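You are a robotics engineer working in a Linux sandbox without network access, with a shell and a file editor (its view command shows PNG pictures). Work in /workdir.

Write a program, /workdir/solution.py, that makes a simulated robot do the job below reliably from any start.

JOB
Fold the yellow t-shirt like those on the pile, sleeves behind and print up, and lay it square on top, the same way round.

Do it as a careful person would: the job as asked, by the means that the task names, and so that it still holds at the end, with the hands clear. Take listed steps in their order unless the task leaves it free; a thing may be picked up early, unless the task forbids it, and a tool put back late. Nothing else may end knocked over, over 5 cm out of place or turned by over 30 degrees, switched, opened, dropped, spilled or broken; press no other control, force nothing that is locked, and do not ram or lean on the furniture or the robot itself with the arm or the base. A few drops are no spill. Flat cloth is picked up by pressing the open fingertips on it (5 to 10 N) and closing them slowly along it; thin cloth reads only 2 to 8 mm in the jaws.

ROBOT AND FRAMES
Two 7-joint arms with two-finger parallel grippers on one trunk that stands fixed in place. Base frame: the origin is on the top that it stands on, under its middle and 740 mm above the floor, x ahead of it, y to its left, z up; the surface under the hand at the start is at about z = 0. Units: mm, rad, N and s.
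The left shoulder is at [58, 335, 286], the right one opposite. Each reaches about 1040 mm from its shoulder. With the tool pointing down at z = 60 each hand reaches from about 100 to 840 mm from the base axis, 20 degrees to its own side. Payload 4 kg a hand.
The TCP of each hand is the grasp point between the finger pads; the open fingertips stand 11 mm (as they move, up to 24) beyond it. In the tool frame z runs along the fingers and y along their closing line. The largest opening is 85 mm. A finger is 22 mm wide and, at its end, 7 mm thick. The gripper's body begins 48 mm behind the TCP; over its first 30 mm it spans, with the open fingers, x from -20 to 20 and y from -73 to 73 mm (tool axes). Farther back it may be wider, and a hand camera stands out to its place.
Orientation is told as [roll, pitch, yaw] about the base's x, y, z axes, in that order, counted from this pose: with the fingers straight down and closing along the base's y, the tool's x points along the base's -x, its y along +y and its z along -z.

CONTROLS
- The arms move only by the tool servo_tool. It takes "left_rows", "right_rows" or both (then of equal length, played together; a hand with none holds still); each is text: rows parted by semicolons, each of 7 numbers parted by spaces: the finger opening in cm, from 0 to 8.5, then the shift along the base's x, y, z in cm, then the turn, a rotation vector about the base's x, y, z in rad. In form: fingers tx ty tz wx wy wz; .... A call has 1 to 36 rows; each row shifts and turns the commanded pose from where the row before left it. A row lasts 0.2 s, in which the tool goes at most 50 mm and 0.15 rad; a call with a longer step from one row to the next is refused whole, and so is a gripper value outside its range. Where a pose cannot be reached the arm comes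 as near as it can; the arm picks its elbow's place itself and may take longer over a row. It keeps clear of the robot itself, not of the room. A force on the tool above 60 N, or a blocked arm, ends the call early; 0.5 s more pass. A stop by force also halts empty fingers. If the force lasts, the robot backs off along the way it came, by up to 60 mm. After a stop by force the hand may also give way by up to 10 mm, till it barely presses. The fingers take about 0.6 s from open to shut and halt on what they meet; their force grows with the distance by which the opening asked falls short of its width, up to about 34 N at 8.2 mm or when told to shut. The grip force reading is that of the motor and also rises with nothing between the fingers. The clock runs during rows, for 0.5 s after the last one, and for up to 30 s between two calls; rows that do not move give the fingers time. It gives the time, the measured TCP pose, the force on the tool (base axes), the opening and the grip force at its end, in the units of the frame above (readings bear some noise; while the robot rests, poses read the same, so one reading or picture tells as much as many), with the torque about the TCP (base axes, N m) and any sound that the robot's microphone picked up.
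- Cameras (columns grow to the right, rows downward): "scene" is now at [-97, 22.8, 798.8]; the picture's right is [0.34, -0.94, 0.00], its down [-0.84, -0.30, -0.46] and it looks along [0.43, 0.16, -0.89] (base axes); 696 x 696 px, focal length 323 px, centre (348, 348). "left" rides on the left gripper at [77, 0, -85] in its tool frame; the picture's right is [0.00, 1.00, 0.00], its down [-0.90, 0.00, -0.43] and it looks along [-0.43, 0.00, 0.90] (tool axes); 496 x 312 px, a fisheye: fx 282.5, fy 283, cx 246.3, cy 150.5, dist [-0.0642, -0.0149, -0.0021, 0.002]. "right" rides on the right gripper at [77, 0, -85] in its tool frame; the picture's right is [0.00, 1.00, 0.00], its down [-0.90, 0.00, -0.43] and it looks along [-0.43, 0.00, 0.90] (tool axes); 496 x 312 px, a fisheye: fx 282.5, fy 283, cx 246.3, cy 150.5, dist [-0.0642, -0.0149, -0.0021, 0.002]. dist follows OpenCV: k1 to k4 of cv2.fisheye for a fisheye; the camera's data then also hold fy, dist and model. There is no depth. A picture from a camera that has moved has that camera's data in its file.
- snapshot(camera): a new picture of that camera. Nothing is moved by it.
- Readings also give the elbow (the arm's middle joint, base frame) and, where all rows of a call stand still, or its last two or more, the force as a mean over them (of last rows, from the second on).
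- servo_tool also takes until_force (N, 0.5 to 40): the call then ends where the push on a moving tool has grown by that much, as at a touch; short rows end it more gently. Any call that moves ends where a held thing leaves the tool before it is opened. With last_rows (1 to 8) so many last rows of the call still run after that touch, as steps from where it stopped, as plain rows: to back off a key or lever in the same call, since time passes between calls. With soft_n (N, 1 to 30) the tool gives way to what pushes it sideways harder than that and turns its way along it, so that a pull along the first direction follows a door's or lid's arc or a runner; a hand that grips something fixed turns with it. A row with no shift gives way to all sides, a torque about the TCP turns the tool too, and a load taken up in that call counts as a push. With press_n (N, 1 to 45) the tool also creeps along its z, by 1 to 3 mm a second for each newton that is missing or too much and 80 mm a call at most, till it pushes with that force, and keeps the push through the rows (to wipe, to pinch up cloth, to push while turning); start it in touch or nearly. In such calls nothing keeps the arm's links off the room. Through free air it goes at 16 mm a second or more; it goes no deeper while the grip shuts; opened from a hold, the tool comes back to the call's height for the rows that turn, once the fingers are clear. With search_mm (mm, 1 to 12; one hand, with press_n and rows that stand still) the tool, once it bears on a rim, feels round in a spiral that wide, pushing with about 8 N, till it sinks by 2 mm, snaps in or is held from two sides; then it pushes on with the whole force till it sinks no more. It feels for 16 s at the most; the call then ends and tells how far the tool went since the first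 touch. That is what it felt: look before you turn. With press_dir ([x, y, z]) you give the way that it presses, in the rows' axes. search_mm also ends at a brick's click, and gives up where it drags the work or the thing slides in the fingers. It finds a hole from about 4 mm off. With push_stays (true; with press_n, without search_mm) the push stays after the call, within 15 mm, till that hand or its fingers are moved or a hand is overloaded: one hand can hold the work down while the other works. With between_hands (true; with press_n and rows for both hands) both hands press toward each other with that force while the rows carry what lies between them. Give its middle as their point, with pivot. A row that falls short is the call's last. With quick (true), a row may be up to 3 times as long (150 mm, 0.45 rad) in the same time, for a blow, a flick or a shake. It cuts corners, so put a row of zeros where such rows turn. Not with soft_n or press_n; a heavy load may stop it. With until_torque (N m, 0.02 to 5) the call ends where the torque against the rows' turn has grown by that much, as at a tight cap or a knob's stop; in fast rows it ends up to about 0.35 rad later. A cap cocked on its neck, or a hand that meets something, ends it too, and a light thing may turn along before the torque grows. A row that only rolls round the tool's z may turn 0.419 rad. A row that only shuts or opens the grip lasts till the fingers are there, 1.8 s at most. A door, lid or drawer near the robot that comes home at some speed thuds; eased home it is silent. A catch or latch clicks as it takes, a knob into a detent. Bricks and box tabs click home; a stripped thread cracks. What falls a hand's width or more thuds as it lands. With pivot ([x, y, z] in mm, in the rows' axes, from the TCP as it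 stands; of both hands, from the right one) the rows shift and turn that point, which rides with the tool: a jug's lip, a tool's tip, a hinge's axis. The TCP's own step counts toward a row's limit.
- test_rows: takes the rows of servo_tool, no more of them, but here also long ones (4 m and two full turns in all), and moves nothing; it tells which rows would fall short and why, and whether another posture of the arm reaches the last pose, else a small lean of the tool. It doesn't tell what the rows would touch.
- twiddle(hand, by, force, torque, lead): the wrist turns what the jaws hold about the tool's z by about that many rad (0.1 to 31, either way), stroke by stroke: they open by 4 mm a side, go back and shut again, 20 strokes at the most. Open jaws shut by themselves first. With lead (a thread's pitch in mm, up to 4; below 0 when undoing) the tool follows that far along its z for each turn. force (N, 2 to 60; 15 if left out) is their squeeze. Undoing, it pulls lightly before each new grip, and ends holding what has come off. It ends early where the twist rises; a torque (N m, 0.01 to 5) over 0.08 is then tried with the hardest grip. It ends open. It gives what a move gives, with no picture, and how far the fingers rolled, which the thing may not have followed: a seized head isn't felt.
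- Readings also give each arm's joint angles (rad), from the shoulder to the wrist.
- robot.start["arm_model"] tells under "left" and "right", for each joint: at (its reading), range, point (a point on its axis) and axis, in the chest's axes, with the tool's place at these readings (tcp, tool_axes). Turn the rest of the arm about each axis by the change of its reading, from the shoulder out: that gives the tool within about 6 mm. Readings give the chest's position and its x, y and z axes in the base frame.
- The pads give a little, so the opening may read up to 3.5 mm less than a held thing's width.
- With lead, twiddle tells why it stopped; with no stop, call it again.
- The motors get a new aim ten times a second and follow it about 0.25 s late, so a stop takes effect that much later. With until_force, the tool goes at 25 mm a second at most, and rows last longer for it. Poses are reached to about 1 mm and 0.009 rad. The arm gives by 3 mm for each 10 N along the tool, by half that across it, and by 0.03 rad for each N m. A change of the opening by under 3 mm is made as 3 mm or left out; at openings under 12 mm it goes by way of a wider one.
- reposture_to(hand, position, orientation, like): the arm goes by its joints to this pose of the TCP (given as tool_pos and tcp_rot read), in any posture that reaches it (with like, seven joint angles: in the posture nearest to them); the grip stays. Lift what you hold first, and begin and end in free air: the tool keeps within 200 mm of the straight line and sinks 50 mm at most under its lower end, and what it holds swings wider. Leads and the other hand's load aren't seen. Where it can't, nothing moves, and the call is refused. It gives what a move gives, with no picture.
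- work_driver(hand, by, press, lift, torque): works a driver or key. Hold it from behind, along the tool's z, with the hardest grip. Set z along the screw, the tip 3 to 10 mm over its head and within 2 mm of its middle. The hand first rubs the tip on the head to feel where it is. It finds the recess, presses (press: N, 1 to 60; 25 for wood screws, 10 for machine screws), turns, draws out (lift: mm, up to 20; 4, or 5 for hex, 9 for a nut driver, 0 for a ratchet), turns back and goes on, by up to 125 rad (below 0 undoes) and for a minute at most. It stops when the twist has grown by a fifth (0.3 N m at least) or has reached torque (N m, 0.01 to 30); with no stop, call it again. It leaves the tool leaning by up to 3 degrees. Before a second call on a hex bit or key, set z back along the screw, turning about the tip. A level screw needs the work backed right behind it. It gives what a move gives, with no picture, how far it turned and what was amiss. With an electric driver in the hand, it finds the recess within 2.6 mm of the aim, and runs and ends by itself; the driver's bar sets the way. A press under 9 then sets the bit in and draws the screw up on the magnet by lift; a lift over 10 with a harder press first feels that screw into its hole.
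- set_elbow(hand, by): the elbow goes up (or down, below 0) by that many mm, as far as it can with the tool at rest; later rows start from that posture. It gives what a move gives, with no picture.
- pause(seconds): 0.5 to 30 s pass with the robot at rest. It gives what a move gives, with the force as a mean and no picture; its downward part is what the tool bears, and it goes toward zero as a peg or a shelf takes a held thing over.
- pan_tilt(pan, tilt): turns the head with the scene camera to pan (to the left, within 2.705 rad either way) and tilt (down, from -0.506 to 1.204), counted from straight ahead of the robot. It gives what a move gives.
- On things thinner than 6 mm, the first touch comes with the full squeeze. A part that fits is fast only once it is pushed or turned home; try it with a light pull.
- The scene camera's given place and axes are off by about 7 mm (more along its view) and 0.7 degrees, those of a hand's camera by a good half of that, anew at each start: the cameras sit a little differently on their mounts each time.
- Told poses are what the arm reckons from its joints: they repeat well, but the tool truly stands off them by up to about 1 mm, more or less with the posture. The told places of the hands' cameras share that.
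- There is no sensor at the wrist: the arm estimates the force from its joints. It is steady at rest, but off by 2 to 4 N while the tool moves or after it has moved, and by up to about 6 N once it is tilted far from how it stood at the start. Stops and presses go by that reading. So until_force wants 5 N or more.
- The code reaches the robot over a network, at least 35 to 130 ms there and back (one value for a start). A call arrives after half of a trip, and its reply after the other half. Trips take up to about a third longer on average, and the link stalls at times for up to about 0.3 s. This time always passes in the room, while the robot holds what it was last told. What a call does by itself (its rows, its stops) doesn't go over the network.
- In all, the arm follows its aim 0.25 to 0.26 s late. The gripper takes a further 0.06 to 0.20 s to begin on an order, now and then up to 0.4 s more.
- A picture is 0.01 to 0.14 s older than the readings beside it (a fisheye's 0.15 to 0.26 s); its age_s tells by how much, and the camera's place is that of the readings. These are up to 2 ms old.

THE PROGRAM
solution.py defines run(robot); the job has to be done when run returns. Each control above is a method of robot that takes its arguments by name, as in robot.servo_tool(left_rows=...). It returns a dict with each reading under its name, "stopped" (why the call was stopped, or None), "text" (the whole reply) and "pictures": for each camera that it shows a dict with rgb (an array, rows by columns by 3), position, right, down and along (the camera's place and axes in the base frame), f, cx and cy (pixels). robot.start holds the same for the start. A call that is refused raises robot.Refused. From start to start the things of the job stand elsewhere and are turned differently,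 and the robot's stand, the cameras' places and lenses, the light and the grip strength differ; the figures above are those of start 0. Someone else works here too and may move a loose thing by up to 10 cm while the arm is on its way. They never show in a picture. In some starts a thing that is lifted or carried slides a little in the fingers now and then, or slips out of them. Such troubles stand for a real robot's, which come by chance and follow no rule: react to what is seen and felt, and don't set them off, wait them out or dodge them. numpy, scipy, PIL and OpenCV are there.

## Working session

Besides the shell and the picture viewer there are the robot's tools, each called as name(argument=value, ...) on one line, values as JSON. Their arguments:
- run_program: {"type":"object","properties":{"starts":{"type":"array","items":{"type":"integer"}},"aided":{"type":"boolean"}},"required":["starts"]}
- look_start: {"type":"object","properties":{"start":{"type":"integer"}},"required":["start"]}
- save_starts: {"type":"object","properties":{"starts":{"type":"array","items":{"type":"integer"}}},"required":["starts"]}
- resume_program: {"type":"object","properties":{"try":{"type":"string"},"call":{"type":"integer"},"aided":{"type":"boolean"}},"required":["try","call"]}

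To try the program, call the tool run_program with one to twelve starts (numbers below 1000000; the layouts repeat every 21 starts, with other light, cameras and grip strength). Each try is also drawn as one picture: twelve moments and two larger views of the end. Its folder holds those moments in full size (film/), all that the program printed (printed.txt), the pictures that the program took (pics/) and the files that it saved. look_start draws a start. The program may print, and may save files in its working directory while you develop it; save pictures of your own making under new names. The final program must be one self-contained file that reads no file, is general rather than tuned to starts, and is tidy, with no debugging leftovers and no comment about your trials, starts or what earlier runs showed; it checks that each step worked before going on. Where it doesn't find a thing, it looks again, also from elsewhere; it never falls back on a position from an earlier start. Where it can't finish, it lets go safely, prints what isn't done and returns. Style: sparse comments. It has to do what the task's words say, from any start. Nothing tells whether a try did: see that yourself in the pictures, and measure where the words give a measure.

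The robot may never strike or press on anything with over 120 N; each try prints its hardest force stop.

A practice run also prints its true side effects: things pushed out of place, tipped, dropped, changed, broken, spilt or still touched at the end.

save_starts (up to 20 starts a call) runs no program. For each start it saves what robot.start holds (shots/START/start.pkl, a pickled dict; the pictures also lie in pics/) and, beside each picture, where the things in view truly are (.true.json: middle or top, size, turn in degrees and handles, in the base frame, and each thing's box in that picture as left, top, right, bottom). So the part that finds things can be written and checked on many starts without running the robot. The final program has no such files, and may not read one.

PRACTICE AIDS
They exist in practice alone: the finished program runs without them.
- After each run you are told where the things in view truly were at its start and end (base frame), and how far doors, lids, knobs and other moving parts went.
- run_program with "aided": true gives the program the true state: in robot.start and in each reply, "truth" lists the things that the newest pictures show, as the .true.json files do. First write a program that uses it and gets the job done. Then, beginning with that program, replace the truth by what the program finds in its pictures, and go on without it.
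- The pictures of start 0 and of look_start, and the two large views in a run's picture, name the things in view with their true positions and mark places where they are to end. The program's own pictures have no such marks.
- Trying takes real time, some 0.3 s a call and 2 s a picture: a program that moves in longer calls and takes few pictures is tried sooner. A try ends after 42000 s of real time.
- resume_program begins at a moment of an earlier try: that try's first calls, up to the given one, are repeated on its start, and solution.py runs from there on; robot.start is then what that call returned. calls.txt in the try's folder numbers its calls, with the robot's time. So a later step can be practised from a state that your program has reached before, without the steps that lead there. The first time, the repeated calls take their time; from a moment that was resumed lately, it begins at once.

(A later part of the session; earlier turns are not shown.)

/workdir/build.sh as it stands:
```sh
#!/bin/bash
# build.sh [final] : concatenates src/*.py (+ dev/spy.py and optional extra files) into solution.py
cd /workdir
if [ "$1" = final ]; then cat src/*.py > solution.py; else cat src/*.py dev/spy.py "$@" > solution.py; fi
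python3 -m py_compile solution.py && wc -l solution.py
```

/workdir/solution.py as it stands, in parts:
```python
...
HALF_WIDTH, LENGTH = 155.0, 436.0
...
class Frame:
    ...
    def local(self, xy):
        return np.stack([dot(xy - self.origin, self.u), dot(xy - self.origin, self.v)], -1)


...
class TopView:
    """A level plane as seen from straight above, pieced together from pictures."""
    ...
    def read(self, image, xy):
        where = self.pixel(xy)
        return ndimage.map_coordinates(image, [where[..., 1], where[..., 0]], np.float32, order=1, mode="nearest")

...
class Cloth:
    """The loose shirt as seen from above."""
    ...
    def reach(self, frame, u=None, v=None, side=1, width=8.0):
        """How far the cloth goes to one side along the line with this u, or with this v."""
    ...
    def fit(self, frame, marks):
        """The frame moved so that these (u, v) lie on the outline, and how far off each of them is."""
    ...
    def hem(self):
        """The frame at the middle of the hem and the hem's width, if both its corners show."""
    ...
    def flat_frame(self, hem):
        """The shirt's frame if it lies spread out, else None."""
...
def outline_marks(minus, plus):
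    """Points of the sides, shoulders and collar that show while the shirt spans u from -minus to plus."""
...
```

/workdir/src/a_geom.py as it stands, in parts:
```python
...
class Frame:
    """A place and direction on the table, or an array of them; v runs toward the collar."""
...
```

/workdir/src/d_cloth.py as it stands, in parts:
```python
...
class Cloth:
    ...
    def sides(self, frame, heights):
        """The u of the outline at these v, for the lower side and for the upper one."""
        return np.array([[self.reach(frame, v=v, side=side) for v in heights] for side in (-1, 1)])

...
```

```bash
cd /workdir && ls runs/016_start15 runs/016_start15/film; cat dev/snaps.py; grep -n "" runs/016_start15/log.txt | tail -40 | cut -c1-220
```

```text
runs/016_start15:
01_shirt.pkl
02_end.pkl
calls.txt
film
film.png
log.txt
pics
printed.txt
s01_down_l.png
s01_down_r.png
s02_shut_l.png
s02_shut_r.png
s03_up_l.png
s03_up_r.png
s04_mid_s.png
s05_mid_s.png
s06_mid_s.png
s07_mid_s.png
s08_end_l.png
s08_end_r.png
s09_open_l.png
s09_open_r.png
s10_off_l.png
s10_off_r.png
solution.py

runs/016_start15/film:
00_225s.png
01_238s.png
02_251s.png
03_265s.png
04_277s.png
05_293s.png
06_295s.png
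07_300s.png
08_302s.png
09_303s.png
10_314s.png
11_321s.png
# snaps.py cols scale files... : crops of hand pictures round the fingers
import sys,cv2,numpy as np
cols=int(sys.argv[1]);sc=float(sys.argv[2]);ims=[]
for f in sys.argv[3:]:
    a=cv2.imread(f)
    a=cv2.resize(a[130:560,130:696],(300,230),interpolation=cv2.INTER_AREA) if a.shape[0]>400 else a[82:312,96:396]
    a=cv2.resize(a,None,fx=sc,fy=sc,interpolation=cv2.INTER_CUBIC); cv2.putText(a,f.split('start')[1][:-4],(3,14),0,.5,(255,255,255),1); ims.append(a)
while len(ims)%cols: ims.append(ims[0]*0)
cv2.imwrite('/workdir/v/a.png',np.vstack([np.hstack(ims[i:i+cols]) for i in range(0,len(ims),cols)]))
1:  [3] t=280.3 (184) 7q l:[426   4 285] y-0.0 q7 -0.2 l[ 0.2 -0.2] el66 w85.1 F0 
2:  [5] t=283.0 (187) 7q l:[358 582 200] y-0.0 q7 0.0 l[0. 0.] el7 w85.1 F1 
3:SHIRT 01_shirt call 5 t=283.0 centre [414.2 -11. ] area 38 up False [[524, -56, 3], [524, 12, 14], [417, -67, 14], [383, -5, 19]] [506, -8, 2] 46.0
4:PLAN call 6 cpu 0.4 l [341.5  62.3] -> [383.4 580.6] maxlean 0.12 pinchlean [ 0.  -0.1] r [338.7 -73. ] -> [376.3 445.4] maxlean 0.56 pinchlean [0.  0.1] costs [1.2]
5:  [7] t=287.4 (192) 6q l:[322  62  92] y2.3 q7 -2.0 l[ 0.  -0.1] el9 w38.0 F2 r:[320 -72  91] y0.7 q7 0.6 l[0.  0.1] el70 w38.3 F2 
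6:  [8] t=288.3 (196) 2 l:[323  63   9] y2.3 q7 -1.9 l[-0.  -0.1] el3 w38.0 F2 r:[319 -72   9] y0.7 q7 0.5 l[-0.   0.1] el65 w38.3 F3 
7:  [11] t=291.1 (233) 10p l:[341  61   8] y2.3 q7 -1.9 l[-0.  -0.1] el1 w8.2 F10 r:[338 -73   8] y0.8 q7 0.5 l[-0.   0.1] el69 w7.6 F9 
8:  [14] t=293.0 (256) 2 l:[369  61  54] y2.2 q7 -1.9 l[-0.  -0.1] el9 w7.3 F1 r:[367 -75  56] y0.8 q7 0.6 l[-0.   0.1] el80 w6.9 F1 
9:  [17] t=295.1 (279) 6 l:[480  56 268] y2.1 q7 -1.9 l[-0.  -0.1] el17 w7.3 F1 r:[477 -79 268] y1.0 q7 0.9 l[-0.   0.1] el72 w6.9 F2 
10:  [19] t=299.4 (319) 15 l:[176 591 224] y0.3 q7 -0.4 l[-0.  0.] el14 w6.9 F2 r:[169 456 230] y0.1 q7 0.0 l[-0.1  0.5] el64 w6.3 F1 
11:  [21] t=302.1 (349) 4 l:[289 586 125] y0.7 q7 -0.0 l[ 0. -0.] el136 w7.3 F2 r:[281 450 129] y0.2 q7 0.1 l[-0.   0.5] el66 w6.3 F1 
12:  [23] t=303.4 (367) 3 l:[383 581  52] y0.8 q7 -0.1 l[-0.  0.] el160 w7.6 F4 r:[375 445  58] y0.3 q7 0.2 l[0.1 0.5] el63 w6.3 F3 
13:  [27] t=305.7 (403) 1 l:[390 580  51] y0.8 q7 -0.1 l[0. 0.] el157 w23.8 F1 r:[384 445  56] y0.3 q7 0.2 l[0.1 0.5] el61 w24.4 F3 
14:  [30] t=307.5 (422) 4 l:[435 578 140] y0.9 q7 -0.3 l[-0. -0.] el155 w23.8 F1 r:[428 443 148] y0.4 q7 0.2 l[0.2 0.5] el47 w24.4 F2 
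15:  [33] t=310.9 (426) 9q l:[358 581 200] y0.0 q7 0.4 l[ 0. -0.] el90 w84.8 F1 r:[ 450 -330  200] y-0.0 q7 -0.0 l[-0.  0.] el15 w85.1 F2 
16:  [34] repos left q3 0.91 -> 0.05 
17:  [36] t=315.8 (431) 4q l:[286 517 235] y0.0 q7 -0.0 l[0.2 0.2] el9 w84.8 F1 
18:  [38] t=318.6 (434) 4q l:[279 611 235] y-0.6 q7 0.6 l[0.2 0.2] el7 w84.8 F1 
19:  [40] t=321.2 (437) 4q l:[357 583 200] y-0.0 q7 0.1 l[-0. -0.] el14 w84.8 F1 
20:END {'name': 'yellow souvenir t-shirt', 'centre': [304.0, 520.0, 56.0], 'corners': [[214.0, 623.0, 53.0], [195.0, 440.0, 62.0], [404.0, 440.0, 58.0], [407.0, 590.0, 52.0]], 'top_z': 78.0, 'own_corners': [[204.0, 465.0
21:DONE t 321.2 real 437
```

```bash
cd /workdir && python3 - <<'E'
import cv2,numpy as np,glob
ims=[cv2.imread(f) for f in sorted(glob.glob('runs/016_start15/s0[4-7]*_s.png'))]
ims=[cv2.resize(a[200:480,120:520],None,fx=1.5,fy=1.5,interpolation=cv2.INTER_CUBIC) for a in ims]
cv2.imwrite('v/a.png',np.vstack([np.hstack(ims[:2]),np.hstack(ims[2:])]))
E
python3 -c "
import cv2;print(cv2.imread('/workdir/runs/016_start15/film/07_300s.png').shape)"
```

```text
(400, 640, 3)
```

View /workdir/v/a.png

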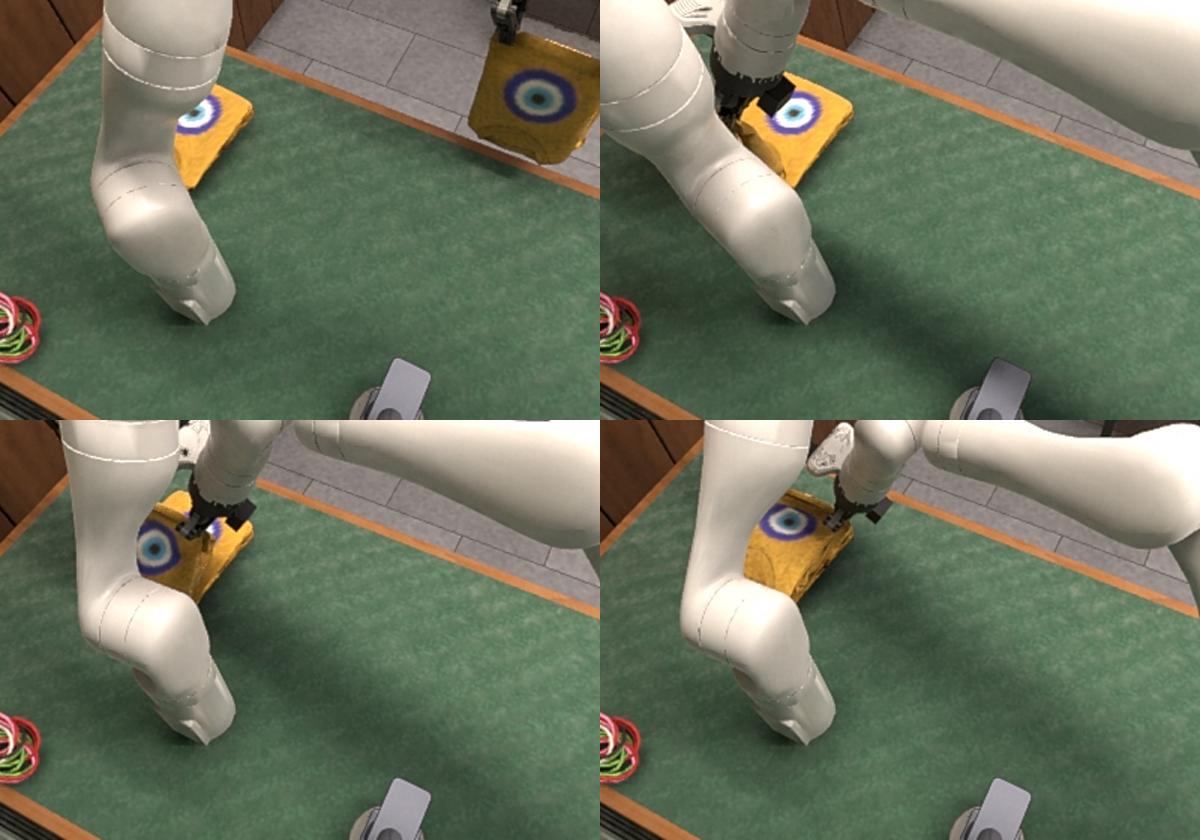

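View /workdir/runs/016_start15/film/06_295s.png

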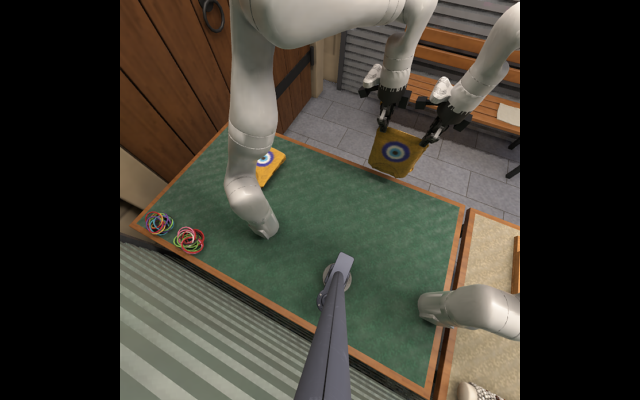

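```bash
cd /workdir && cat dev/pinches.py; python3 dev/pinches.py 018; cat /tmp/ed.py; cat dev/simall.sh; cat dev/sim.py | head -120
```

```text
import sys,re,glob,numpy as np
R=[]
pat=r'([lr]):\[([^\]]*)\] y(\S+) q7 \S+ l\[([^\]]*)\] el\d+ w(\S+) F(\d+)'
for d in glob.glob(f'/workdir/runs/{sys.argv[1]}_start*'):
    prev={};kind='';n=0
    for l in open(d+'/log.txt'):
        if l.startswith('== ') and l.split()[1] in('t1','t2','hem','side_folds','half_folds','stackings'): kind=l.split()[1]
        if l.startswith('PLAN'): n=0
        if not l.startswith('  ['): continue
        cur={m[0]:(np.array(m[1].split(),float),float(m[2]),np.array(m[3].split(),float),float(m[4]),float(m[5])) for m in re.findall(pat,l)}
        if re.search(r' \d+p ',l):
            for h,(p,y,le,w,F) in cur.items():
                if w>20: continue
                inw=p[:2]-prev[h][0][:2]; yaw=y+np.arctan2(p[1]-(330 if h=='l' else -330),p[0]-60); c=np.array([-np.sin(yaw),np.cos(yaw)]); c*=np.sign(c@inw)
                R.append((d.split('start')[1],l.split()[0],kind,h,n,le@c,abs(le@[c[1],-c[0]]),prev[h][0][2],p[2],F,w,np.linalg.norm(inw),*p[:2]))
            n+=1
        prev.update(cur)
A=np.array([r[4:] for r in R]); first=A[:,0]==0; weak=A[:,6]<1.85
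print('n',first.sum(),'weak',(weak&first).sum(),'retries',(~first).sum(),(weak&~first).sum())
print('tip(+ = pointing inward, outer finger low) rows; along cols')
for lo,hi in((-2,-.45),(-.45,-.25),(-.25,-.08),(-.08,.08),(.08,.25),(.25,.45),(.45,2)):
    print(f'{lo:5}..{hi:5}',*[f"{(m&weak).sum():2}/{m.sum():3}" for a,b in((0,.15),(.15,.35),(.35,2)) for m in [first&(A[:,1]>=lo)&(A[:,1]<hi)&(A[:,2]>=a)&(A[:,2]<b)]])
for k in sorted({r[2] for r in R}): m=first&np.array([r[2]==k for r in R]); print(k,(m&weak).sum(),m.sum(),end='; ')
print()
if len(sys.argv)>2:
  for r in R:
    if r[10]<1.85 and r[4]==0: print(*r[:4],'tip %.2f al %.2f z %d>%d F%d w%.1f sh%d'%r[5:12],'@%d,%d'%r[12:])
n 317 weak 44 retries 62 30
tip(+ = pointing inward, outer finger low) rows; along cols
   -2..-0.45  0/  0  2/  2  3/  3
-0.45..-0.25  2/  4  1/  3  2/  2
-0.25..-0.08  2/ 16  4/ 16  6/ 12
-0.08.. 0.08 21/222  1/ 21  0/ 12
 0.08.. 0.25  0/  2  0/  2  0/  0
 0.25.. 0.45  0/  0  0/  0  0/  0
 0.45..    2  0/  0  0/  0  0/  0
half_folds 4 20; hem 16 102; side_folds 2 58; stackings 0 14; t1 3 13; t2 19 110; 
def sub(path, old, new, count=1):
    s=open(path).read(); assert s.count(old)>=1, (path, old[:60]); open(path,'w').write(s.replace(old,new,count))
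def between(path, first, last, new):
    s=open(path).read(); a=s.index(first); b=s.index(last,a) if last else len(s); open(path,'w').write(s[:a]+new+s[b:])
A,B,C,D,E=['/workdir/src/'+n+'.py' for n in('a_geom','b_room','c_arms','d_cloth','e_job')]
#!/bin/bash
cd /workdir; export OMP_NUM_THREADS=1 OPENBLAS_NUM_THREADS=1
echo "$@" | tr ' ' '\n' | xargs -P2 -n1 python3 dev/sim.py
python3 dev/sum.py m "$@"
# offline mock: python3 dev/sim.py START [faceup]
import sys,os,pickle,json,copy,runpy,numpy as np,cv2
from scipy.spatial.transform import Rotation as Rot
n=int(sys.argv[1]); os.makedirs(f'/tmp/m_start{n}',exist_ok=True); os.chdir(f'/tmp/m_start{n}'); os.system('rm -f *.pkl')
M=runpy.run_path('/workdir/solution.py'); globals().update({k:v for k,v in M.items() if not k.startswith('__') and k!='n'})
PILES={8:(70,-565,-100),19:(242,-519,-90)}
def fill(poly):
    poly=np.array(poly,float); g=grid(np.arange(-300,300,2.),np.arange(-60,520,2.)); m=np.zeros((600,640),'u1'); cv2.fillPoly(m,[(poly+(320,70)).astype('i4')],1)
    return g[m[(g[:,1]+70).astype(int),(g[:,0]+320).astype(int)]>0]
class Mock:
    class Refused(Exception): pass
    def __init__(s,n):
        s.start=pickle.load(open(f'/workdir/shots/{n%21}/start.pkl','rb')); T=json.load(open(f'/workdir/shots/{n%21}/pics/000_scene.true.json'))['things']
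        s.s={k:copy.deepcopy(v) for k,v in s.start.items() if k not in('pictures','arm_model')}; s.s['text']=''
        s.a=Arms(s); s.room=Room([s.a.picture('scene',s.start)]); s.a.reading=s.s
        P=[t for t in T if 'folded' in t['name']]; x,y,yaw=PILES[n%21] if n%21 in PILES else (*max(P,key=lambda t:t['centre'][2])['centre'][:2],max(P,key=lambda t:t['centre'][2])['yaw'])
        f=Frame((x,y),np.radians(yaw+90)); s.pile=Frame(f(0,-36),f.angle)
        t=[t for t in T if 'souvenir' in t['name']][0]; c=np.array(t['centre'][:2]); s.pts=fill(np.array(t['corners'])[:,:2]-c+(0,200))+c-(0,200); s.state='heap'; s.up=n>=21; s.printat=None; s.held={}; s.ymax=0
    def paint(s):
        v=TopView((-600,-1100),(1100,1100),0,2); im=np.full(v.rgb.shape,(130,128,128),'u1')
        for k in range(4):
            if k%2 and not s.room.open[k]: im[s.room.beyond_edge(v.xy)[...,k]>0]=(90,102,90)
        b=s.room.beyond_edge(v.xy).max(-1); im[b<22]=(160,100,55); im[b<0]=(70,95,72)
        def eye(im,c):
            for r,col in((46,(70,60,170)),(34,(230,230,230)),(20,(90,160,210)),(8,(40,40,40))): cv2.circle(im,tuple(v.pixel(c).round().astype(int)),r//2,col,-1)
        m=np.zeros(im.shape[:2],'u1'); p=v.pixel(s.pts).round().astype(int); m[p[:,1],p[:,0]]=1; m=cv2.morphologyEx(m,cv2.MORPH_CLOSE,np.ones((3,3)))>0
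        top=np.zeros_like(im); top[v.polygon(s.pile.world([(-92,-74),(92,-74),(92,128),(50,146),(0,130),(-50,146),(-92,128)]))]=(215,160,60); eye(top,s.pile.origin)
        L=top if s.state=='done' else im; L[m]=(215,160,60)
        if s.printat is not None: eye(L,s.printat)
        return v,im,top
    def snapshot(s,camera):
        if camera=='scene': c=dict(s.start['pictures']['scene'])
        else:
            p=s.a.pose(camera); ax=np.array(tool_axes(p)); m=s.a.mount[camera]; c=dict(m,position=p[:3]+m['position']@ax,**{k:m[k]@ax for k in('right','down','along')})
        H,W=c['rgb'].shape[:2]; X,Y=np.meshgrid((np.arange(W)-c['cx'])/c['f'],(np.arange(H)-c['cy'])/c.get('fy',c['f'])); r=np.hypot(X,Y)+1e-9
        if camera=='scene': a=np.arctan(r)
        else: t=np.linspace(0,1.4,200); a=np.interp(r,t*(1+sum(k*t**(2*i+2) for i,k in enumerate(c['dist']))),t)
        d=(np.sin(a)*X/r)[...,None]*c['right']+(np.sin(a)*Y/r)[...,None]*c['down']+np.cos(a)[...,None]*c['along']
        v,im,top=s.paint(); out=None
        for z,L in((3,im),(42,top)):
            px=v.pixel(np.array(c['position'][:2])+d[...,:2]*((z-c['position'][2])/np.minimum(d[...,2],-1e-3))[...,None]).astype('f4'); o=cv2.remap(L,px[...,0],px[...,1],cv2.INTER_NEAREST)
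            out=o if out is None else np.where(o.any(-1,keepdims=True),o,out)
        c['rgb']=cv2.GaussianBlur(out,(0,0),.7); return dict(s.s,pictures={camera:c})
    def test_rows(s,**k):
        for h in HANDS:
            if h+'_rows' in k:
                R=np.array([[float(x) for x in r.split()] for r in k[h+'_rows'].split(';')]); assert len(R)<=36
                if norm(R[:,1:4]).sum()>400 or norm(R[:,4:]).sum()>12.5: log('  test too long'); raise s.Refused()
        return dict(text='every row is in reach')
    def ik(s,h,q):
        C=s.a.chains[h]; pos=np.array(s.s[h+'_tool_pos']); goal=(Rot.from_euler('xyz',s.s[h+'_tcp_rot']).as_matrix()@np.diag([-1,1,-1.])).T
        for k in range(8):
            P,X,T=C.place(q); m=np.r_[(pos-P[-1])/1000,np.cross(T,goal).sum(0)/2]*(1/(5-k) if k<5 else 1); J=np.c_[np.cross(X,P[-1]-P[:-1])/1000,X]
            q=q+J@np.linalg.solve(J.T@J+1e-4*np.eye(6),m)
        s.s[h+'_joint angles']=list(q); s.s[h+'_elbow']=C.place(q)[0][3]; return q
    def reposture_to(s,hand,position,orientation,like):
        s.ik(hand,np.array(like)); s.s['time']+=1.6; return copy.deepcopy(s.s)
    def let(s):
        a={h:p for h,p in s.held.items()}; b={h:s.a.pose(h)[:2] for h in a}; A=np.array(list(a.values())); B=np.array(list(b.values())); t=unit(s.travel); s.held={}
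        f=Frame(B.mean(0),heading(-t))
        if len(A)==2: f=Frame(B.mean(0),heading(perp(B[0]-B[1])*np.sign(dot(perp(B[0]-B[1]),-t))))
        if s.zmax<200:
            d=unit((A-B).mean(0)); mid=(A+B).mean((0))/2; k=(s.pts-mid)@d; s.pts=s.pts-2*np.maximum(k,0)[:,None]*d; s.state='folded'
        elif len(A)==1: s.pts=f.world(fill([(20,-26),(35,80),(100,280),(40,380),(25,430),(-25,430),(-90,300),(-25,-26)])); s.state='strip'; s.printat=None
        else:
            c=s.pts.mean(0); v=perp(A[0]-A[1]); g=Frame(A.mean(0),heading(v*np.sign(dot(v,c-A.mean(0))))); flip=np.sign(g.local(A[0])[0])!=np.sign(f.local(B[0])[0])
            if s.state=='strip': s.pts=f.world(fill([(230,-20),(230,40),(158,60),(155,320),(-155,320),(-158,60),(-230,40),(-230,-20)])); s.state='sleeves'; s.printat=f(0,60) if s.up else None
            elif s.state in('sleeves','flat'): s.up^=bool(flip); s.pts=f.world(fill(OUTLINE)-(0,28)); s.state='flat'; s.printat=f(0,267) if s.up else None
            else: s.pts=f.world(g.local(s.pts)*(-1 if flip else 1,1)); s.state='done' if flip else 'folded'; s.printat=f(0,60) if flip else None
    def servo_tool(s,**k):
        rows={h:[[float(x) for x in r.split()] for r in k[h+'_rows'].split(';')] for h in HANDS if h+'_rows' in k}; N={len(r) for r in rows.values()}; assert len(N)==1 and max(N)<=36
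        for i in range(max(N)):
            if s.held and any(rows[h][i][0]>0 for h in s.held if h in rows): s.let()
            for h in rows:
                r=rows[h][i]; q=3 if k.get('quick') else 1
                assert 0<=r[0]<=8.5 and norm(r[1:4])<=5*q and norm(r[4:])<=.15*q,r
                p0=s.a.pose(h); s.s[h+'_tool_pos']=list(np.array(s.s[h+'_tool_pos'])+np.array(r[1:4])*10)
                s.s[h+'_tcp_rot']=list((Rot.from_rotvec(r[4:])*Rot.from_euler('xyz',s.s[h+'_tcp_rot'])).as_euler('xyz'))
                p=s.a.pose(h); q=s.ik(h,s.a.joints(h)); bl=s.a.balls(h)
                w=s.room.intrusion(bl); j=joint_cost(h,p,bl)+99*((q<s.a.chains[h].limits[:,0])|(q>s.a.chains[h].limits[:,1])).any(); cl=clash_cost(bl,s.a.balls(OTHER[h]),BALL_RADII)
                if w>15 or j>9 or cl>9: log(f'  ROWWARN {h} wall {w:.0f} joint {j:.0f} clash {cl:.0f}',p)
                if r[0]==0 and h not in s.held and norm(s.pts-p[:2]).min()<10 and p[2]<70: s.held[h]=p[:2]; s.zmax=0
                if h in s.held: s.zmax=max(s.zmax,p[2]); s.travel=p[:2]-p0[:2]
                s.s[h+'_width']=4. if h in s.held else r[0]*10
        s.s['time']=round(s.s['time']+.2*max(N)+.5,2); return copy.deepcopy(s.s)
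M['run'](Mock(n))
```

```bash
cd /workdir && ./build.sh final && cp solution.py /tmp/sol.py && cat > dev/flat.py <<'E'
# flat.py pkls... : hem / flat tests on saved views
import sys,pickle,numpy as np
src=''.join(open(f).read() for f in sorted(__import__('glob').glob('/workdir/src/*.py'))); exec(src)
np.set_printoptions(precision=0,suppress=True,linewidth=200)
def load(f):
    r=pickle.load(open(f,'rb')); h,w=r['rgb'].shape[:2]
    v=TopView(r['low'],r['low']+np.array([w,h])*r['step']-1e-3,r['z'],r['step']); v.rgb=r['rgb']; v.quality=r['quality'].astype('f4')
    return r,Cloth(v,r['mask'])
if __name__=='__main__':
  for f in sys.argv[1:]:
    r,c=load(f); h=c.hem()
    if not h: print(f[5:],'no hem'); continue
    try:
        frame,m=c.fit(h[0],outline_marks(HALF_WIDTH,HALF_WIDTH)); uv=frame.local(c.points)
        print(f[5:],'up' if c.face_up else 'dn','FLAT' if c.flat_frame(h[0]) else 'no  ',f'w {h[1]:.0f} miss {m.min():.0f}..{m.max():.0f} rms {m.std():.1f} sl',np.array([c.reach(frame,v=300,side=s,width=35)*s for s in(-1,1)]),'len',np.array([c.reach(frame,u=u,side=-1) for u in(-120,0,120)]),f'stray {np.abs(uv[uv[:,1]<225,0]).max()-155:.0f}')
    except Setback as e: print(f[5:],e)
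E
python3 dev/flat.py runs/018_start36/0[5-9]_shirt.pkl runs/018_start36/1[0-2]_shirt.pkl runs/018_start37/0[5-8]_shirt.pkl runs/018_start25/0[5-9]_shirt.pkl runs/018_start21/05_shirt.pkl runs/018_start24/05_shirt.pkl
```

```text
1487 solution.py
018_start36/05_shirt.pkl dn no   w 309 miss -40..86 rms 25.0 sl [165. 168.] len [119. 127. 132.] stray 11
018_start36/06_shirt.pkl up no   w 322 miss -20..5 rms 7.4 sl [252. 216.] len [-13. -12.  -8.] stray 21
018_start36/07_shirt.pkl dn FLAT w 319 miss -11..4 rms 4.1 sl [251. 254.] len [-14. -12. -13.] stray 14
018_start36/08_shirt.pkl dn no   w 319 miss -19..6 rms 7.4 sl [220. 210.] len [ -6.  -8. -13.] stray 20
018_start36/09_shirt.pkl dn no   w 322 miss -19..6 rms 7.3 sl [224. 196.] len [ -8.  -9. -13.] stray 20
018_start36/10_shirt.pkl dn no   w 321 miss -22..4 rms 8.0 sl [225. 201.] len [ -6.  -9. -16.] stray 23
018_start36/11_shirt.pkl dn no   w 304 miss -22..6 rms 7.8 sl [231. 191.] len [  1.  -8. -13.] stray 25
018_start36/12_shirt.pkl dn FLAT w 314 miss -12..8 rms 5.9 sl [199. 213.] len [-12.  -6. -16.] stray 15
018_start37/05_shirt.pkl dn no   w 313 miss -34..74 rms 21.7 sl [167. 161.] len [117. 118. 122.] stray 9
018_start37/06_shirt.pkl up FLAT w 315 miss -12..5 rms 5.0 sl [209. 193.] len [-12.  -8.  -7.] stray 15
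018_start37/07_shirt.pkl dn no   w 299 miss -15..22 rms 7.9 sl [203. 171.] len [-0.  0. 10.] stray 3
018_start37/08_shirt.pkl dn FLAT w 316 miss -15..11 rms 7.4 sl [194. 173.] len [18. 22. 21.] stray 7
018_start25/05_shirt.pkl up no   w 301 miss -47..66 rms 21.9 sl [163. 163.] len [103. 106. 110.] stray 9
018_start25/06_shirt.pkl dn FLAT w 299 miss -8..7 rms 3.8 sl [182. 190.] len [ -8. -10.  -4.] stray 5
018_start25/07_shirt.pkl dn FLAT w 301 miss -4..6 rms 2.2 sl [181. 189.] len [-7. -7. -9.] stray 6
018_start25/08_shirt.pkl dn FLAT w 301 miss -5..5 rms 2.6 sl [181. 192.] len [-0.  1.  4.] stray 7
018_start25/09_shirt.pkl dn FLAT w 312 miss -7..4 rms 3.1 sl [185. 188.] len [-1.  7. 16.] stray 8
018_start21/05_shirt.pkl dn FLAT w 310 miss -10..5 rms 4.3 sl [234. 247.] len [-8. -8. -5.] stray 13
018_start24/05_shirt.pkl dn FLAT w 308 miss -8..4 rms 3.5 sl [233. 206.] len [-5. -6. -7.] stray 11
```

```bash
cd /workdir && python3 dev/show.py 0.7 4 runs/018_start36/0[78]_shirt.pkl runs/018_start36/12_shirt.pkl runs/018_start37/0[78]_shirt.pkl runs/018_start25/0[69]_shirt.pkl runs/018_start21/05_shirt.pkl
```

```text
(no output)
```

View /workdir/v/a.png

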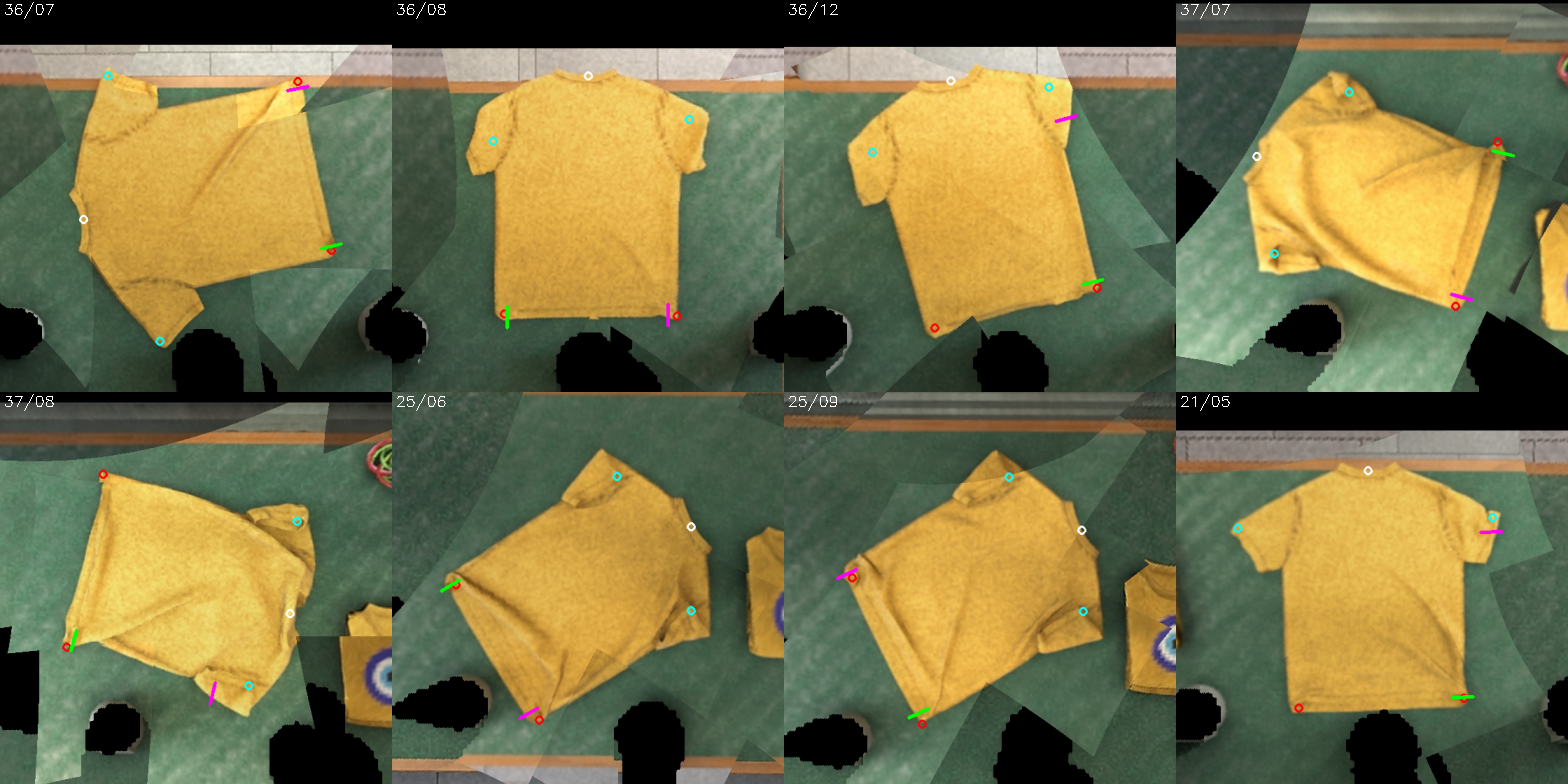

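```bash
cd /workdir && cat > /tmp/t.py <<'E'
import sys; sys.path.insert(0,'/workdir/dev')
from flat import *
import glob
for f in ['36/08','36/09','36/12','36/07','21/05','24/05','26/09','40/09','22/16','33/17','25/07','25/06','25/09','37/08','30/09','30/17','28/06','23/07','22/07','33/05']:
    r,c=load('runs/018_start%s_shirt.pkl'%f); fr=c.hem()[0]
    H=np.arange(40,221,30)
    for _ in range(2):
        s=c.sides(fr,H); k,o=np.polyfit(H,s.mean(0),1); fr=Frame(fr(o,0),fr.angle+np.arctan(k))
    s=c.sides(fr,H)
    top=np.array([[c.reach(fr,u=u*sg,side=1,width=4) for u in(0,50,75,100,125)] for sg in(-1,1)])
    low=np.array([c.reach(fr,u=u,side=-1,width=4) for u in(-135,-70,0,70,135)])
    print(f,'hw',np.diff(s,axis=0)[0,::3]/2,'bow %.0f'%np.abs(s.mean(0)).max(),'low',low,'top',top[0,::-1],top[1,1:],'neck',fr.local(np.array(r['truth']['neck'][:2])))
E
python3 /tmp/t.py
```

```text
36/08 hw [164. 165. 166.] bow 1 low [ 8.  3.  1.  0. -5.] top [411. 419. 426. 433. 429.] [437. 429. 420. 409.] neck [  1. 432.]
36/09 hw [164. 164. 162.] bow 2 low [-3. -2. -0. -4. -4.] top [407. 414. 424. 434. 427.] [435. 426. 419. 403.] neck [ -6. 428.]
36/12 hw [160. 164. 165.] bow 1 low [ 0. -3.  3.  7. -6.] top [405. 414. 423. 440. 424.] [437. 428. 422. 413.] neck [  0. 429.]
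36/07 hw [160. 160. 163.] bow 2 low [-7. -2. -3. -5. -6.] top [403. 413. 422. 437. 427.] [439. 427. 417. 406.] neck [  5. 423.]
21/05 hw [159. 162. 163.] bow 1 low [-5. -2. -4. -5. -4.] top [396. 407. 418. 428. 423.] [435. 423. 411. 401.] neck [  4. 424.]
24/05 hw [159. 161. 163.] bow 1 low [  2.  -2.  -5.  -5. -11.] top [400. 409. 418. 444. 421.] [426. 423. 413. 396.] neck [ 14. 424.]
26/09 hw [160. 162. 162.] bow 1 low [-1. -4. -6. -9. -6.] top [402. 422. 445. 439. 427.] [435. 426. 413. 398.] neck [  8. 425.]
40/09 hw [160. 161. 160.] bow 1 low [-4. -2. -4. -5. -2.] top [399. 411. 420. 428. 416.] [431. 422. 411. 400.] neck [  8. 416.]
22/16 hw [158. 160. 162.] bow 1 low [-0. -3. -2. -3.  1.] top [399. 410. 417. 428. 419.] [429. 414. 406. 395.] neck [  5. 418.]
33/17 hw [158. 159. 162.] bow 1 low [-0.  1. -2.  5. -4.] top [391. 401. 413. 425. 415.] [426. 412. 402. 391.] neck [ -1. 415.]
25/07 hw [154. 156. 158.] bow 1 low [-6.  2. -0.  2.  3.] top [400. 413. 425. 435. 430.] [432. 420. 411. 400.] neck [-13. 430.]
25/06 hw [153. 156. 157.] bow 2 low [-7. -9. -6. -5. -1.] top [387. 402. 413. 433. 429.] [432. 416. 405. 397.] neck [ -7. 424.]
25/09 hw [158. 159. 159.] bow 1 low [-20. -18. -11.  -0.   6.] top [375. 389. 400. 409. 411.] [409. 401. 391. 382.] neck [-14. 407.]
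37/08 hw [157. 154. 154.] bow 5 low [ 10.   6.   4.   0. -14.] top [391. 400. 406. 406. 393.] [404. 404. 399. 389.] neck [  7. 383.]
30/09 hw [160. 159. 160.] bow 2 low [ 3.  3.  2. -1. -4.] top [405. 414. 424. 438. 426.] [441. 425. 412. 401.] neck [ -4. 434.]
30/17 hw [155. 155. 158.] bow 1 low [-0.  5.  7.  8. -5.] top [384. 391. 403. 420. 410.] [425. 411. 401. 391.] neck [ -8. 415.]
28/06 hw [157. 163. 164.] bow 1 low [ 5.  2.  3. -3. -8.] top [403. 415. 425. 437. 422.] [430. 420. 407. 400.] neck [  6. 417.]
23/07 hw [158. 161. 165.] bow 1 low [ 3.  4.  2. -2. -4.] top [401. 410. 423. 437. 419.] [428. 421. 412. 402.] neck [ 10. 428.]
22/07 hw [157. 158. 159.] bow 1 low [ 2. -3. -4. -7. -7.] top [398. 408. 418. 429. 423.] [429. 414. 404. 392.] neck [ 10. 431.]
33/05 hw [156. 155. 158.] bow 1 low [-0. -2. -1.  5. -2.] top [384. 394. 404. 422. 413.] [423. 408. 397. 389.] neck [  0. 414.]
```

```bash
cd /workdir && for s in 21 24 26 40; do grep -E "^SHIRT" runs/018_start$s/log.txt | tail -4 | cut -c1-200; done; sed -n '/== fold call/,$p' runs/018_start21/log.txt | cut -c1-200 | head -60
```

```text
SHIRT 05_shirt call 57 t=122.8 centre [283.7  23.3] area 151 up False [[86, -142, 15], [68, 153, 13], [390, 262, 8], [408, -193, 16]] [492, 30, 2] 22.0
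SHIRT 06_shirt call 75 t=159.4 centre [279.4  69.6] area 113 up False [[70, -22, 19], [65, 152, 12], [390, 262, 8], [393, 68, 17]] [491, 29, 2] 29.0
SHIRT 07_shirt call 87 t=186.2 centre [270.2  27.1] area 82 up False [[71, -19, 18], [66, 74, 15], [393, -10, 22], [394, 63, 15]] [490, 30, 2] 36.0
SHIRT 08_shirt call 99 t=212.5 centre [396.5  18.9] area 42 up False [[495, -16, 15], [505, 71, 14], [395, -12, 16], [393, 63, 11]] [487, 32, 2] 38.0
SHIRT 05_shirt call 58 t=142.6 centre [306.8 -22.5] area 147 up False [[76, 60, 2], [323, 233, 13], [526, -8, 1], [185, -232, 4]] [432, -193, 2] 35.0
SHIRT 06_shirt call 87 t=204.0 centre [333.8   0.7] area 111 up False [[157, 119, 14], [323, 234, 12], [526, -8, 1], [386, -95, 16]] [431, -193, 2] 35.0
SHIRT 07_shirt call 99 t=228.2 centre [299.9 -13.9] area 83 up False [[154, 118, 15], [241, 194, 17], [367, -107, 20], [360, -97, 11]] [432, -191, 2] 52.0
SHIRT 08_shirt call 111 t=258.6 centre [ 368.2 -111.3] area 43 up False [[393, -224, 7], [484, -164, 11], [372, -109, 12], [361, -97, 9]] [430, -190, 2] 43.0
SHIRT 09_shirt call 125 t=273.6 centre [ 242.2 -133.3] area 152 up False [[204, -384, 22], [-15, -171, 17], [146, 99, 4], [492, -214, -3]] [386, 21, 2] 22.0
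SHIRT 10_shirt call 141 t=303.4 centre [ 211.2 -115.4] area 120 up False [[118, -310, 18], [-15, -171, 17], [146, 99, 3], [305, -51, 13]] [387, 18, 2] 32.0
SHIRT 11_shirt call 158 t=334.6 centre [ 235.  -140.9] area 88 up False [[119, -310, 18], [62, -244, 10], [323, -90, 30], [310, -68, 6]] [386, 18, 2] 47.0
SHIRT 12_shirt call 169 t=359.9 centre [327.4 -56.3] area 47 up False [[434, -25, 2], [365, 66, 2], [322, -89, 23], [309, -68, 6]] [384, 16, 2] 38.0
SHIRT 09_shirt call 177 t=410.6 centre [335.8 -21.5] area 144 up False [[601, -45, 6], [393, -263, 6], [115, -60, 1], [363, 170, 8]] [180, 111, 2] 32.0
SHIRT 10_shirt call 192 t=439.6 centre [316.8 -51.3] area 113 up False [[533, -123, 11], [394, -263, 5], [115, -60, 1], [272, 70, 14]] [179, 111, 2] 33.0
SHIRT 11_shirt call 203 t=460.6 centre [341.9 -29. ] area 85 up False [[532, -124, 11], [462, -189, 14], [209, 43, 24], [276, 77, 14]] [178, 111, 2] 38.0
SHIRT 12_shirt call 215 t=484.7 centre [258.6  50.5] area 42 up False [[206, 167, 6], [140, 81, 17], [209, 46, 22], [274, 80, 12]] [174, 109, 2] 49.0
== fold call 63
== side_folds call 63
PLAN call 64 cpu 1.0 l [  87.  -120.1] -> [ 84.3 -30.9] maxlean 0.18 pinchlean [-0.1  0. ] r [ 381.8 -171.4] -> [375.4  38.1] maxlean 0.12 pinchlean [0. 0.] costs [0.4]
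  [65] t=139.8 (845) 9q l:[  86 -140   89] y1.5 q7 -1.9 l[-0.  0.] el103 w37.9 F1 r:[ 382 -190   89] y-0.4 q7 -0.4 l[-0. -0.] el4 w37.7 F2 
  [66] t=140.8 (849) 2 l:[  89 -139    9] y1.5 q7 -1.9 l[-0.1 -0. ] el117 w37.9 F2 r:[ 383 -190    8] y-0.4 q7 -0.3 l[0. 0.] el4 w37.7 F1 
  [67] t=143.3 (879) 10p l:[  88 -123    3] y1.5 q7 -1.9 l[-0.1 -0. ] el115 w2.4 F11 r:[ 383 -173    2] y-0.4 q7 -0.4 l[0. 0.] el3 w2.9 F9 
  [68] t=146.0 (921) 10 l:[ 84 -27   7] y1.5 q7 -1.9 l[-0.1 -0.1] el88 w2.4 F2 r:[374  40   6] y-0.8 q7 -0.9 l[ 0.  -0.1] el11 w2.9 F1 
  [69] t=147.8 (939) 5 l:[ 83   5 101] y1.5 q7 -1.6 l[-0.1 -0. ] el75 w24.5 F0 r:[374  74 101] y-0.9 q7 -0.8 l[-0. -0.] el1 w24.0 F2 
  [70] t=151.3 (944) 9q l:[360 580 200] y0.0 q7 0.1 l[-0.  0.] el11 w85.2 F2 r:[ 433 -445  200] y-0.0 q7 0.1 l[ 0. -0.] el23 w85.2 F2 
  [71] repos right q3 0.32 -> 0.02 
  [73] t=156.9 (952) 6q r:[213   9 335] y0.0 q7 0.5 l[0.2 0.5] el107 w85.2 F2 
  [75] t=159.4 (957) 6q r:[ 432 -446  199] y0.0 q7 0.0 l[-0. -0.] el2 w85.2 F0 
SHIRT 06_shirt call 75 t=159.4 centre [279.4  69.6] area 113 up False [[70, -22, 19], [65, 152, 12], [390, 262, 8], [393, 68, 17]] [491, 29, 2] 29.0
  fit [64.7 21.6] 1.0 miss -8..6
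== side_folds call 75
PLAN call 76 cpu 1.0 r [ 74.7 144.1] -> [75.7 87.5] maxlean 0.18 pinchlean [-0.1  0. ] l [366.1 236.5] -> [370.1   5.4] maxlean 0.12 pinchlean [0. 0.] costs [0.4]
  [77] t=164.4 (965) 8q l:[365 257  90] y0.3 q7 -0.4 l[ 0. -0.] el26 w38.4 F1 r:[ 76 163  92] y-1.5 q7 -1.8 l[0. 0.] el75 w37.9 F2 
  [78] t=165.4 (969) 2 l:[365 256   7] y0.3 q7 -0.4 l[-0. -0.] el23 w38.4 F2 r:[ 74 164   9] y-1.5 q7 -1.7 l[-0.1 -0. ] el97 w37.9 F2 
  [79] t=167.9 (1006) 10p l:[367 236   2] y0.3 q7 -0.5 l[-0.  0.] el21 w2.4 F12 r:[ 75 147   3] y-1.5 q7 -1.7 l[-0.1  0. ] el96 w1.9 F10 
  [80] t=171.5 (1064) 11 l:[369   5   7] y0.8 q7 -1.0 l[-0.   0.1] el15 w2.4 F3 r:[75 86  7] y-1.5 q7 -1.8 l[-0.1  0.1] el84 w1.9 F4 
  [81] t=173.8 (1083) 5 l:[371 -31  99] y0.9 q7 -0.9 l[-0.  0.] el24 w24.5 F3 r:[ 76  51 101] y-1.5 q7 -1.5 l[-0.1  0. ] el65 w24.0 F2 
  [82] t=177.3 (1088) 7q l:[358 580 200] y-0.0 q7 0.1 l[0. 0.] el29 w85.2 F1 r:[ 433 -444  201] y-0.0 q7 0.1 l[0. 0.] el13 w85.2 F1 
  [83] repos left q3 0.38 -> 0.03 
  [85] t=183.0 (1097) 6q r:[204  36 335] y-0.0 q7 0.0 l[0.1 0.2] el7 w85.2 F3 
  [87] t=186.2 (1102) 6q r:[ 433 -445  200] y-0.0 q7 0.1 l[-0. -0.] el11 w85.2 F1 
SHIRT 07_shirt call 87 t=186.2 centre [270.2  27.1] area 82 up False [[71, -19, 18], [66, 74, 15], [393, -10, 22], [394, 63, 15]] [490, 30, 2] 36.0
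  fit [62.9 35.3] -1.1 miss -1..4
== half_folds call 87
PLAN call 88 cpu 0.8 r [ 87.6 -50.2] -> [469.2 -57.2] maxlean 0.40 pinchlean [-0.2  0.1] l [ 78.8 102.4] -> [472.1  95.1] maxlean 0.18 pinchlean [-0.1  0.1] costs [6.1]
  [89] t=191.4 (1110) 8q l:[61 97 94] y0.3 q7 -0.4 l[-0.1 -0. ] el85 w37.7 F1 r:[ 69 -55  97] y-2.8 q7 -1.9 l[-0.3  0.1] el3 w37.9 F1 
  [90] t=192.6 (1118) 2 l:[61 98  9] y0.3 q7 -0.6 l[-0.1  0.1] el95 w37.7 F2 r:[ 69 -56  16] y-2.8 q7 -1.6 l[-0.4  0.1] el66 w37.9 F3 
  [91] t=195.2 (1156) 10p l:[ 79 102   5] y0.2 q7 -0.6 l[-0.1  0.1] el93 w1.9 F10 r:[ 86 -51   7] y-2.8 q7 -1.5 l[-0.4  0.1] el62 w1.9 F8 
  [92] t=199.2 (1225) 16 l:[473  96  14] y-0.8 q7 0.4 l[-0.1  0. ] el123 w2.4 F2 r:[472 -56  17] y-1.9 q7 -1.4 l[-0.1  0.1] el44 w1.7 F3 
  [93] t=200.8 (1255) 5 l:[508  95 106] y-0.8 q7 0.4 l[-0. -0.] el117 w24.5 F1 r:[504 -58 106] y-1.8 q7 -1.5 l[0.  0.1] el50 w23.5 F3 
  [94] t=203.9 (1261) 6q l:[358 579 200] y0.0 q7 -0.1 l[0. 0.] el21 w85.2 F1 r:[ 433 -445  200] y-0.0 q7 -0.3 l[0. 0.] el82 w85.2 F3 
  [95] repos right q3 -0.71 -> 0.00 
  [97] t=209.2 (1270) 6q l:[389  28 285] y0.0 q7 -0.2 l[ 0.2 -0.2] el68 w85.2 F1 
  [99] t=212.5 (1275) 6q l:[360 582 200] y0.0 q7 -0.1 l[ 0. -0.] el24 w85.2 F1 
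SHIRT 08_shirt call 99 t=212.5 centre [396.5  18.9] area 42 up False [[495, -16, 15], [505, 71, 14], [395, -12, 16], [393, 63, 11]] [487, 32, 2] 38.0
  [101] t=214.9 (1281) 4q l:[257 520 255] y-0.0 q7 0.0 l[-0. -0.] el3 w85.2 F2 
  [103] t=216.9 (1284) 4q l:[358 581 200] y-0.0 q7 -0.1 l[-0.  0.] el21 w85.2 F1 
PILE [258.  448.1] 184.5 match 0.80 r 45.6 off [ 7.  37.6] 4.5
== stackings call 103
  [104] test: left hand would fall short: row 19 (row 19: the arm would meet the other arm; short by 38.0 mm and 0.0 rad; another posture of the arm reaches the last pose) / right hand would fall shor
  [105] test: left hand would fall short: row 19 (row 19: the arm would meet the other arm; short by 38.0 mm and 0.0 rad; another posture of the arm reaches the last pose) / right hand would fall shor
  [106] test: left hand would fall short: row 19 (row 19: the arm would meet the other arm; short by 14.0 mm and 0.0 rad; another posture of the arm reaches the last pose) / right hand would fall shor
PLAN call 107 cpu 2.3 r [324.9 -58.2] -> [350.5 378.2] maxlean 0.62 pinchlean [0.  0.2] l [318.8  95.6] -> [338.4 531.6] maxlean 0.40 pinchlean [-0.1 -0.4] costs [2.5 3.1 2.9 3.7]
  [108] t=222.6 (1301) 6q l:[299  98  93] y-0.8 q7 0.6 l[-0.  -0.2] el118 w38.4 F1 r:[308 -53  96] y0.4 q7 0.7 l[0.  0.4] el96 w37.9 F4 
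  [109] t=224.3 (1322) 2 l:[300  96  13] y-0.8 q7 0.7 l[-0.1 -0.4] el156 w38.4 F4 r:[305 -52  12] y0.4 q7 0.6 l[0.  0.2] el67 w37.9 F2 
  [110] t=226.9 (1385) 10p l:[318  94  12] y-0.9 q7 0.7 l[-0.1 -0.4] el163 w7.2 F10 r:[322 -56   9] y0.4 q7 0.6 l[-0.   0.3] el70 w7.7 F9 
  [111] t=234.5 (1551) 29 l:[339 533  53] y-2.2 q7 2.4 l[-0.  -0.2] el45 w4.1 F10 r:[350 378  57] y0.1 q7 0.1 l[-0.   0.4] el52 w4.1 F6 
  [112] t=236.9 (1593) 5 l:[363 533 141] y-2.1 q7 2.3 l[ 0.  -0.2] el41 w24.0 F1 r:[379 378 141] y0.1 q7 0.1 l[0.  0.4] el42 w24.0 F1 
  [113] t=239.8 (1597) 9q l:[358 582 200] y0.0 q7 0.5 l[0. 0.] el127 w85.2 F1 r:[ 432 -445  200] y-0.0 q7 0.1 l[-0.  0.] el20 w85.2 F2 
  [114] repos left q3 1.12 -> 0.08 
  [116] t=245.8 (1606) 4q l:[260 518 265] y-0.0 q7 -0.0 l[-0.  0.] el8 w85.2 F2 
  [118] t=248.3 (1610) 4q l:[389 402 265] y0.6 q7 -0.6 l[0.2 0. ] el3 w85.2 F1 
  [120] t=250.8 (1615) 4q l:[358 580 200] y0.0 q7 -0.0 l[-0.  0.] el5 w85.2 F1 
== RESULT 09_end astray 16 out 28 [7.6 5.5] 3.5 box [[-108, 76], [78, 99], [92, -102], [-81, -118]] own [[41, 79], [-87, 55], [11, 22], [-34, 22]] neck [-22, 97] top 85.0
DONE t 250.8 real 1615
```

```bash
cd /workdir && python3 dev/show.py 0.7 4 runs/018_start21/0[5678]_shirt.pkl runs/018_start24/0[5678]_shirt.pkl runs/018_start40/09_shirt.pkl runs/018_start40/1[012]_shirt.pkl
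```

```text
(no output)
```

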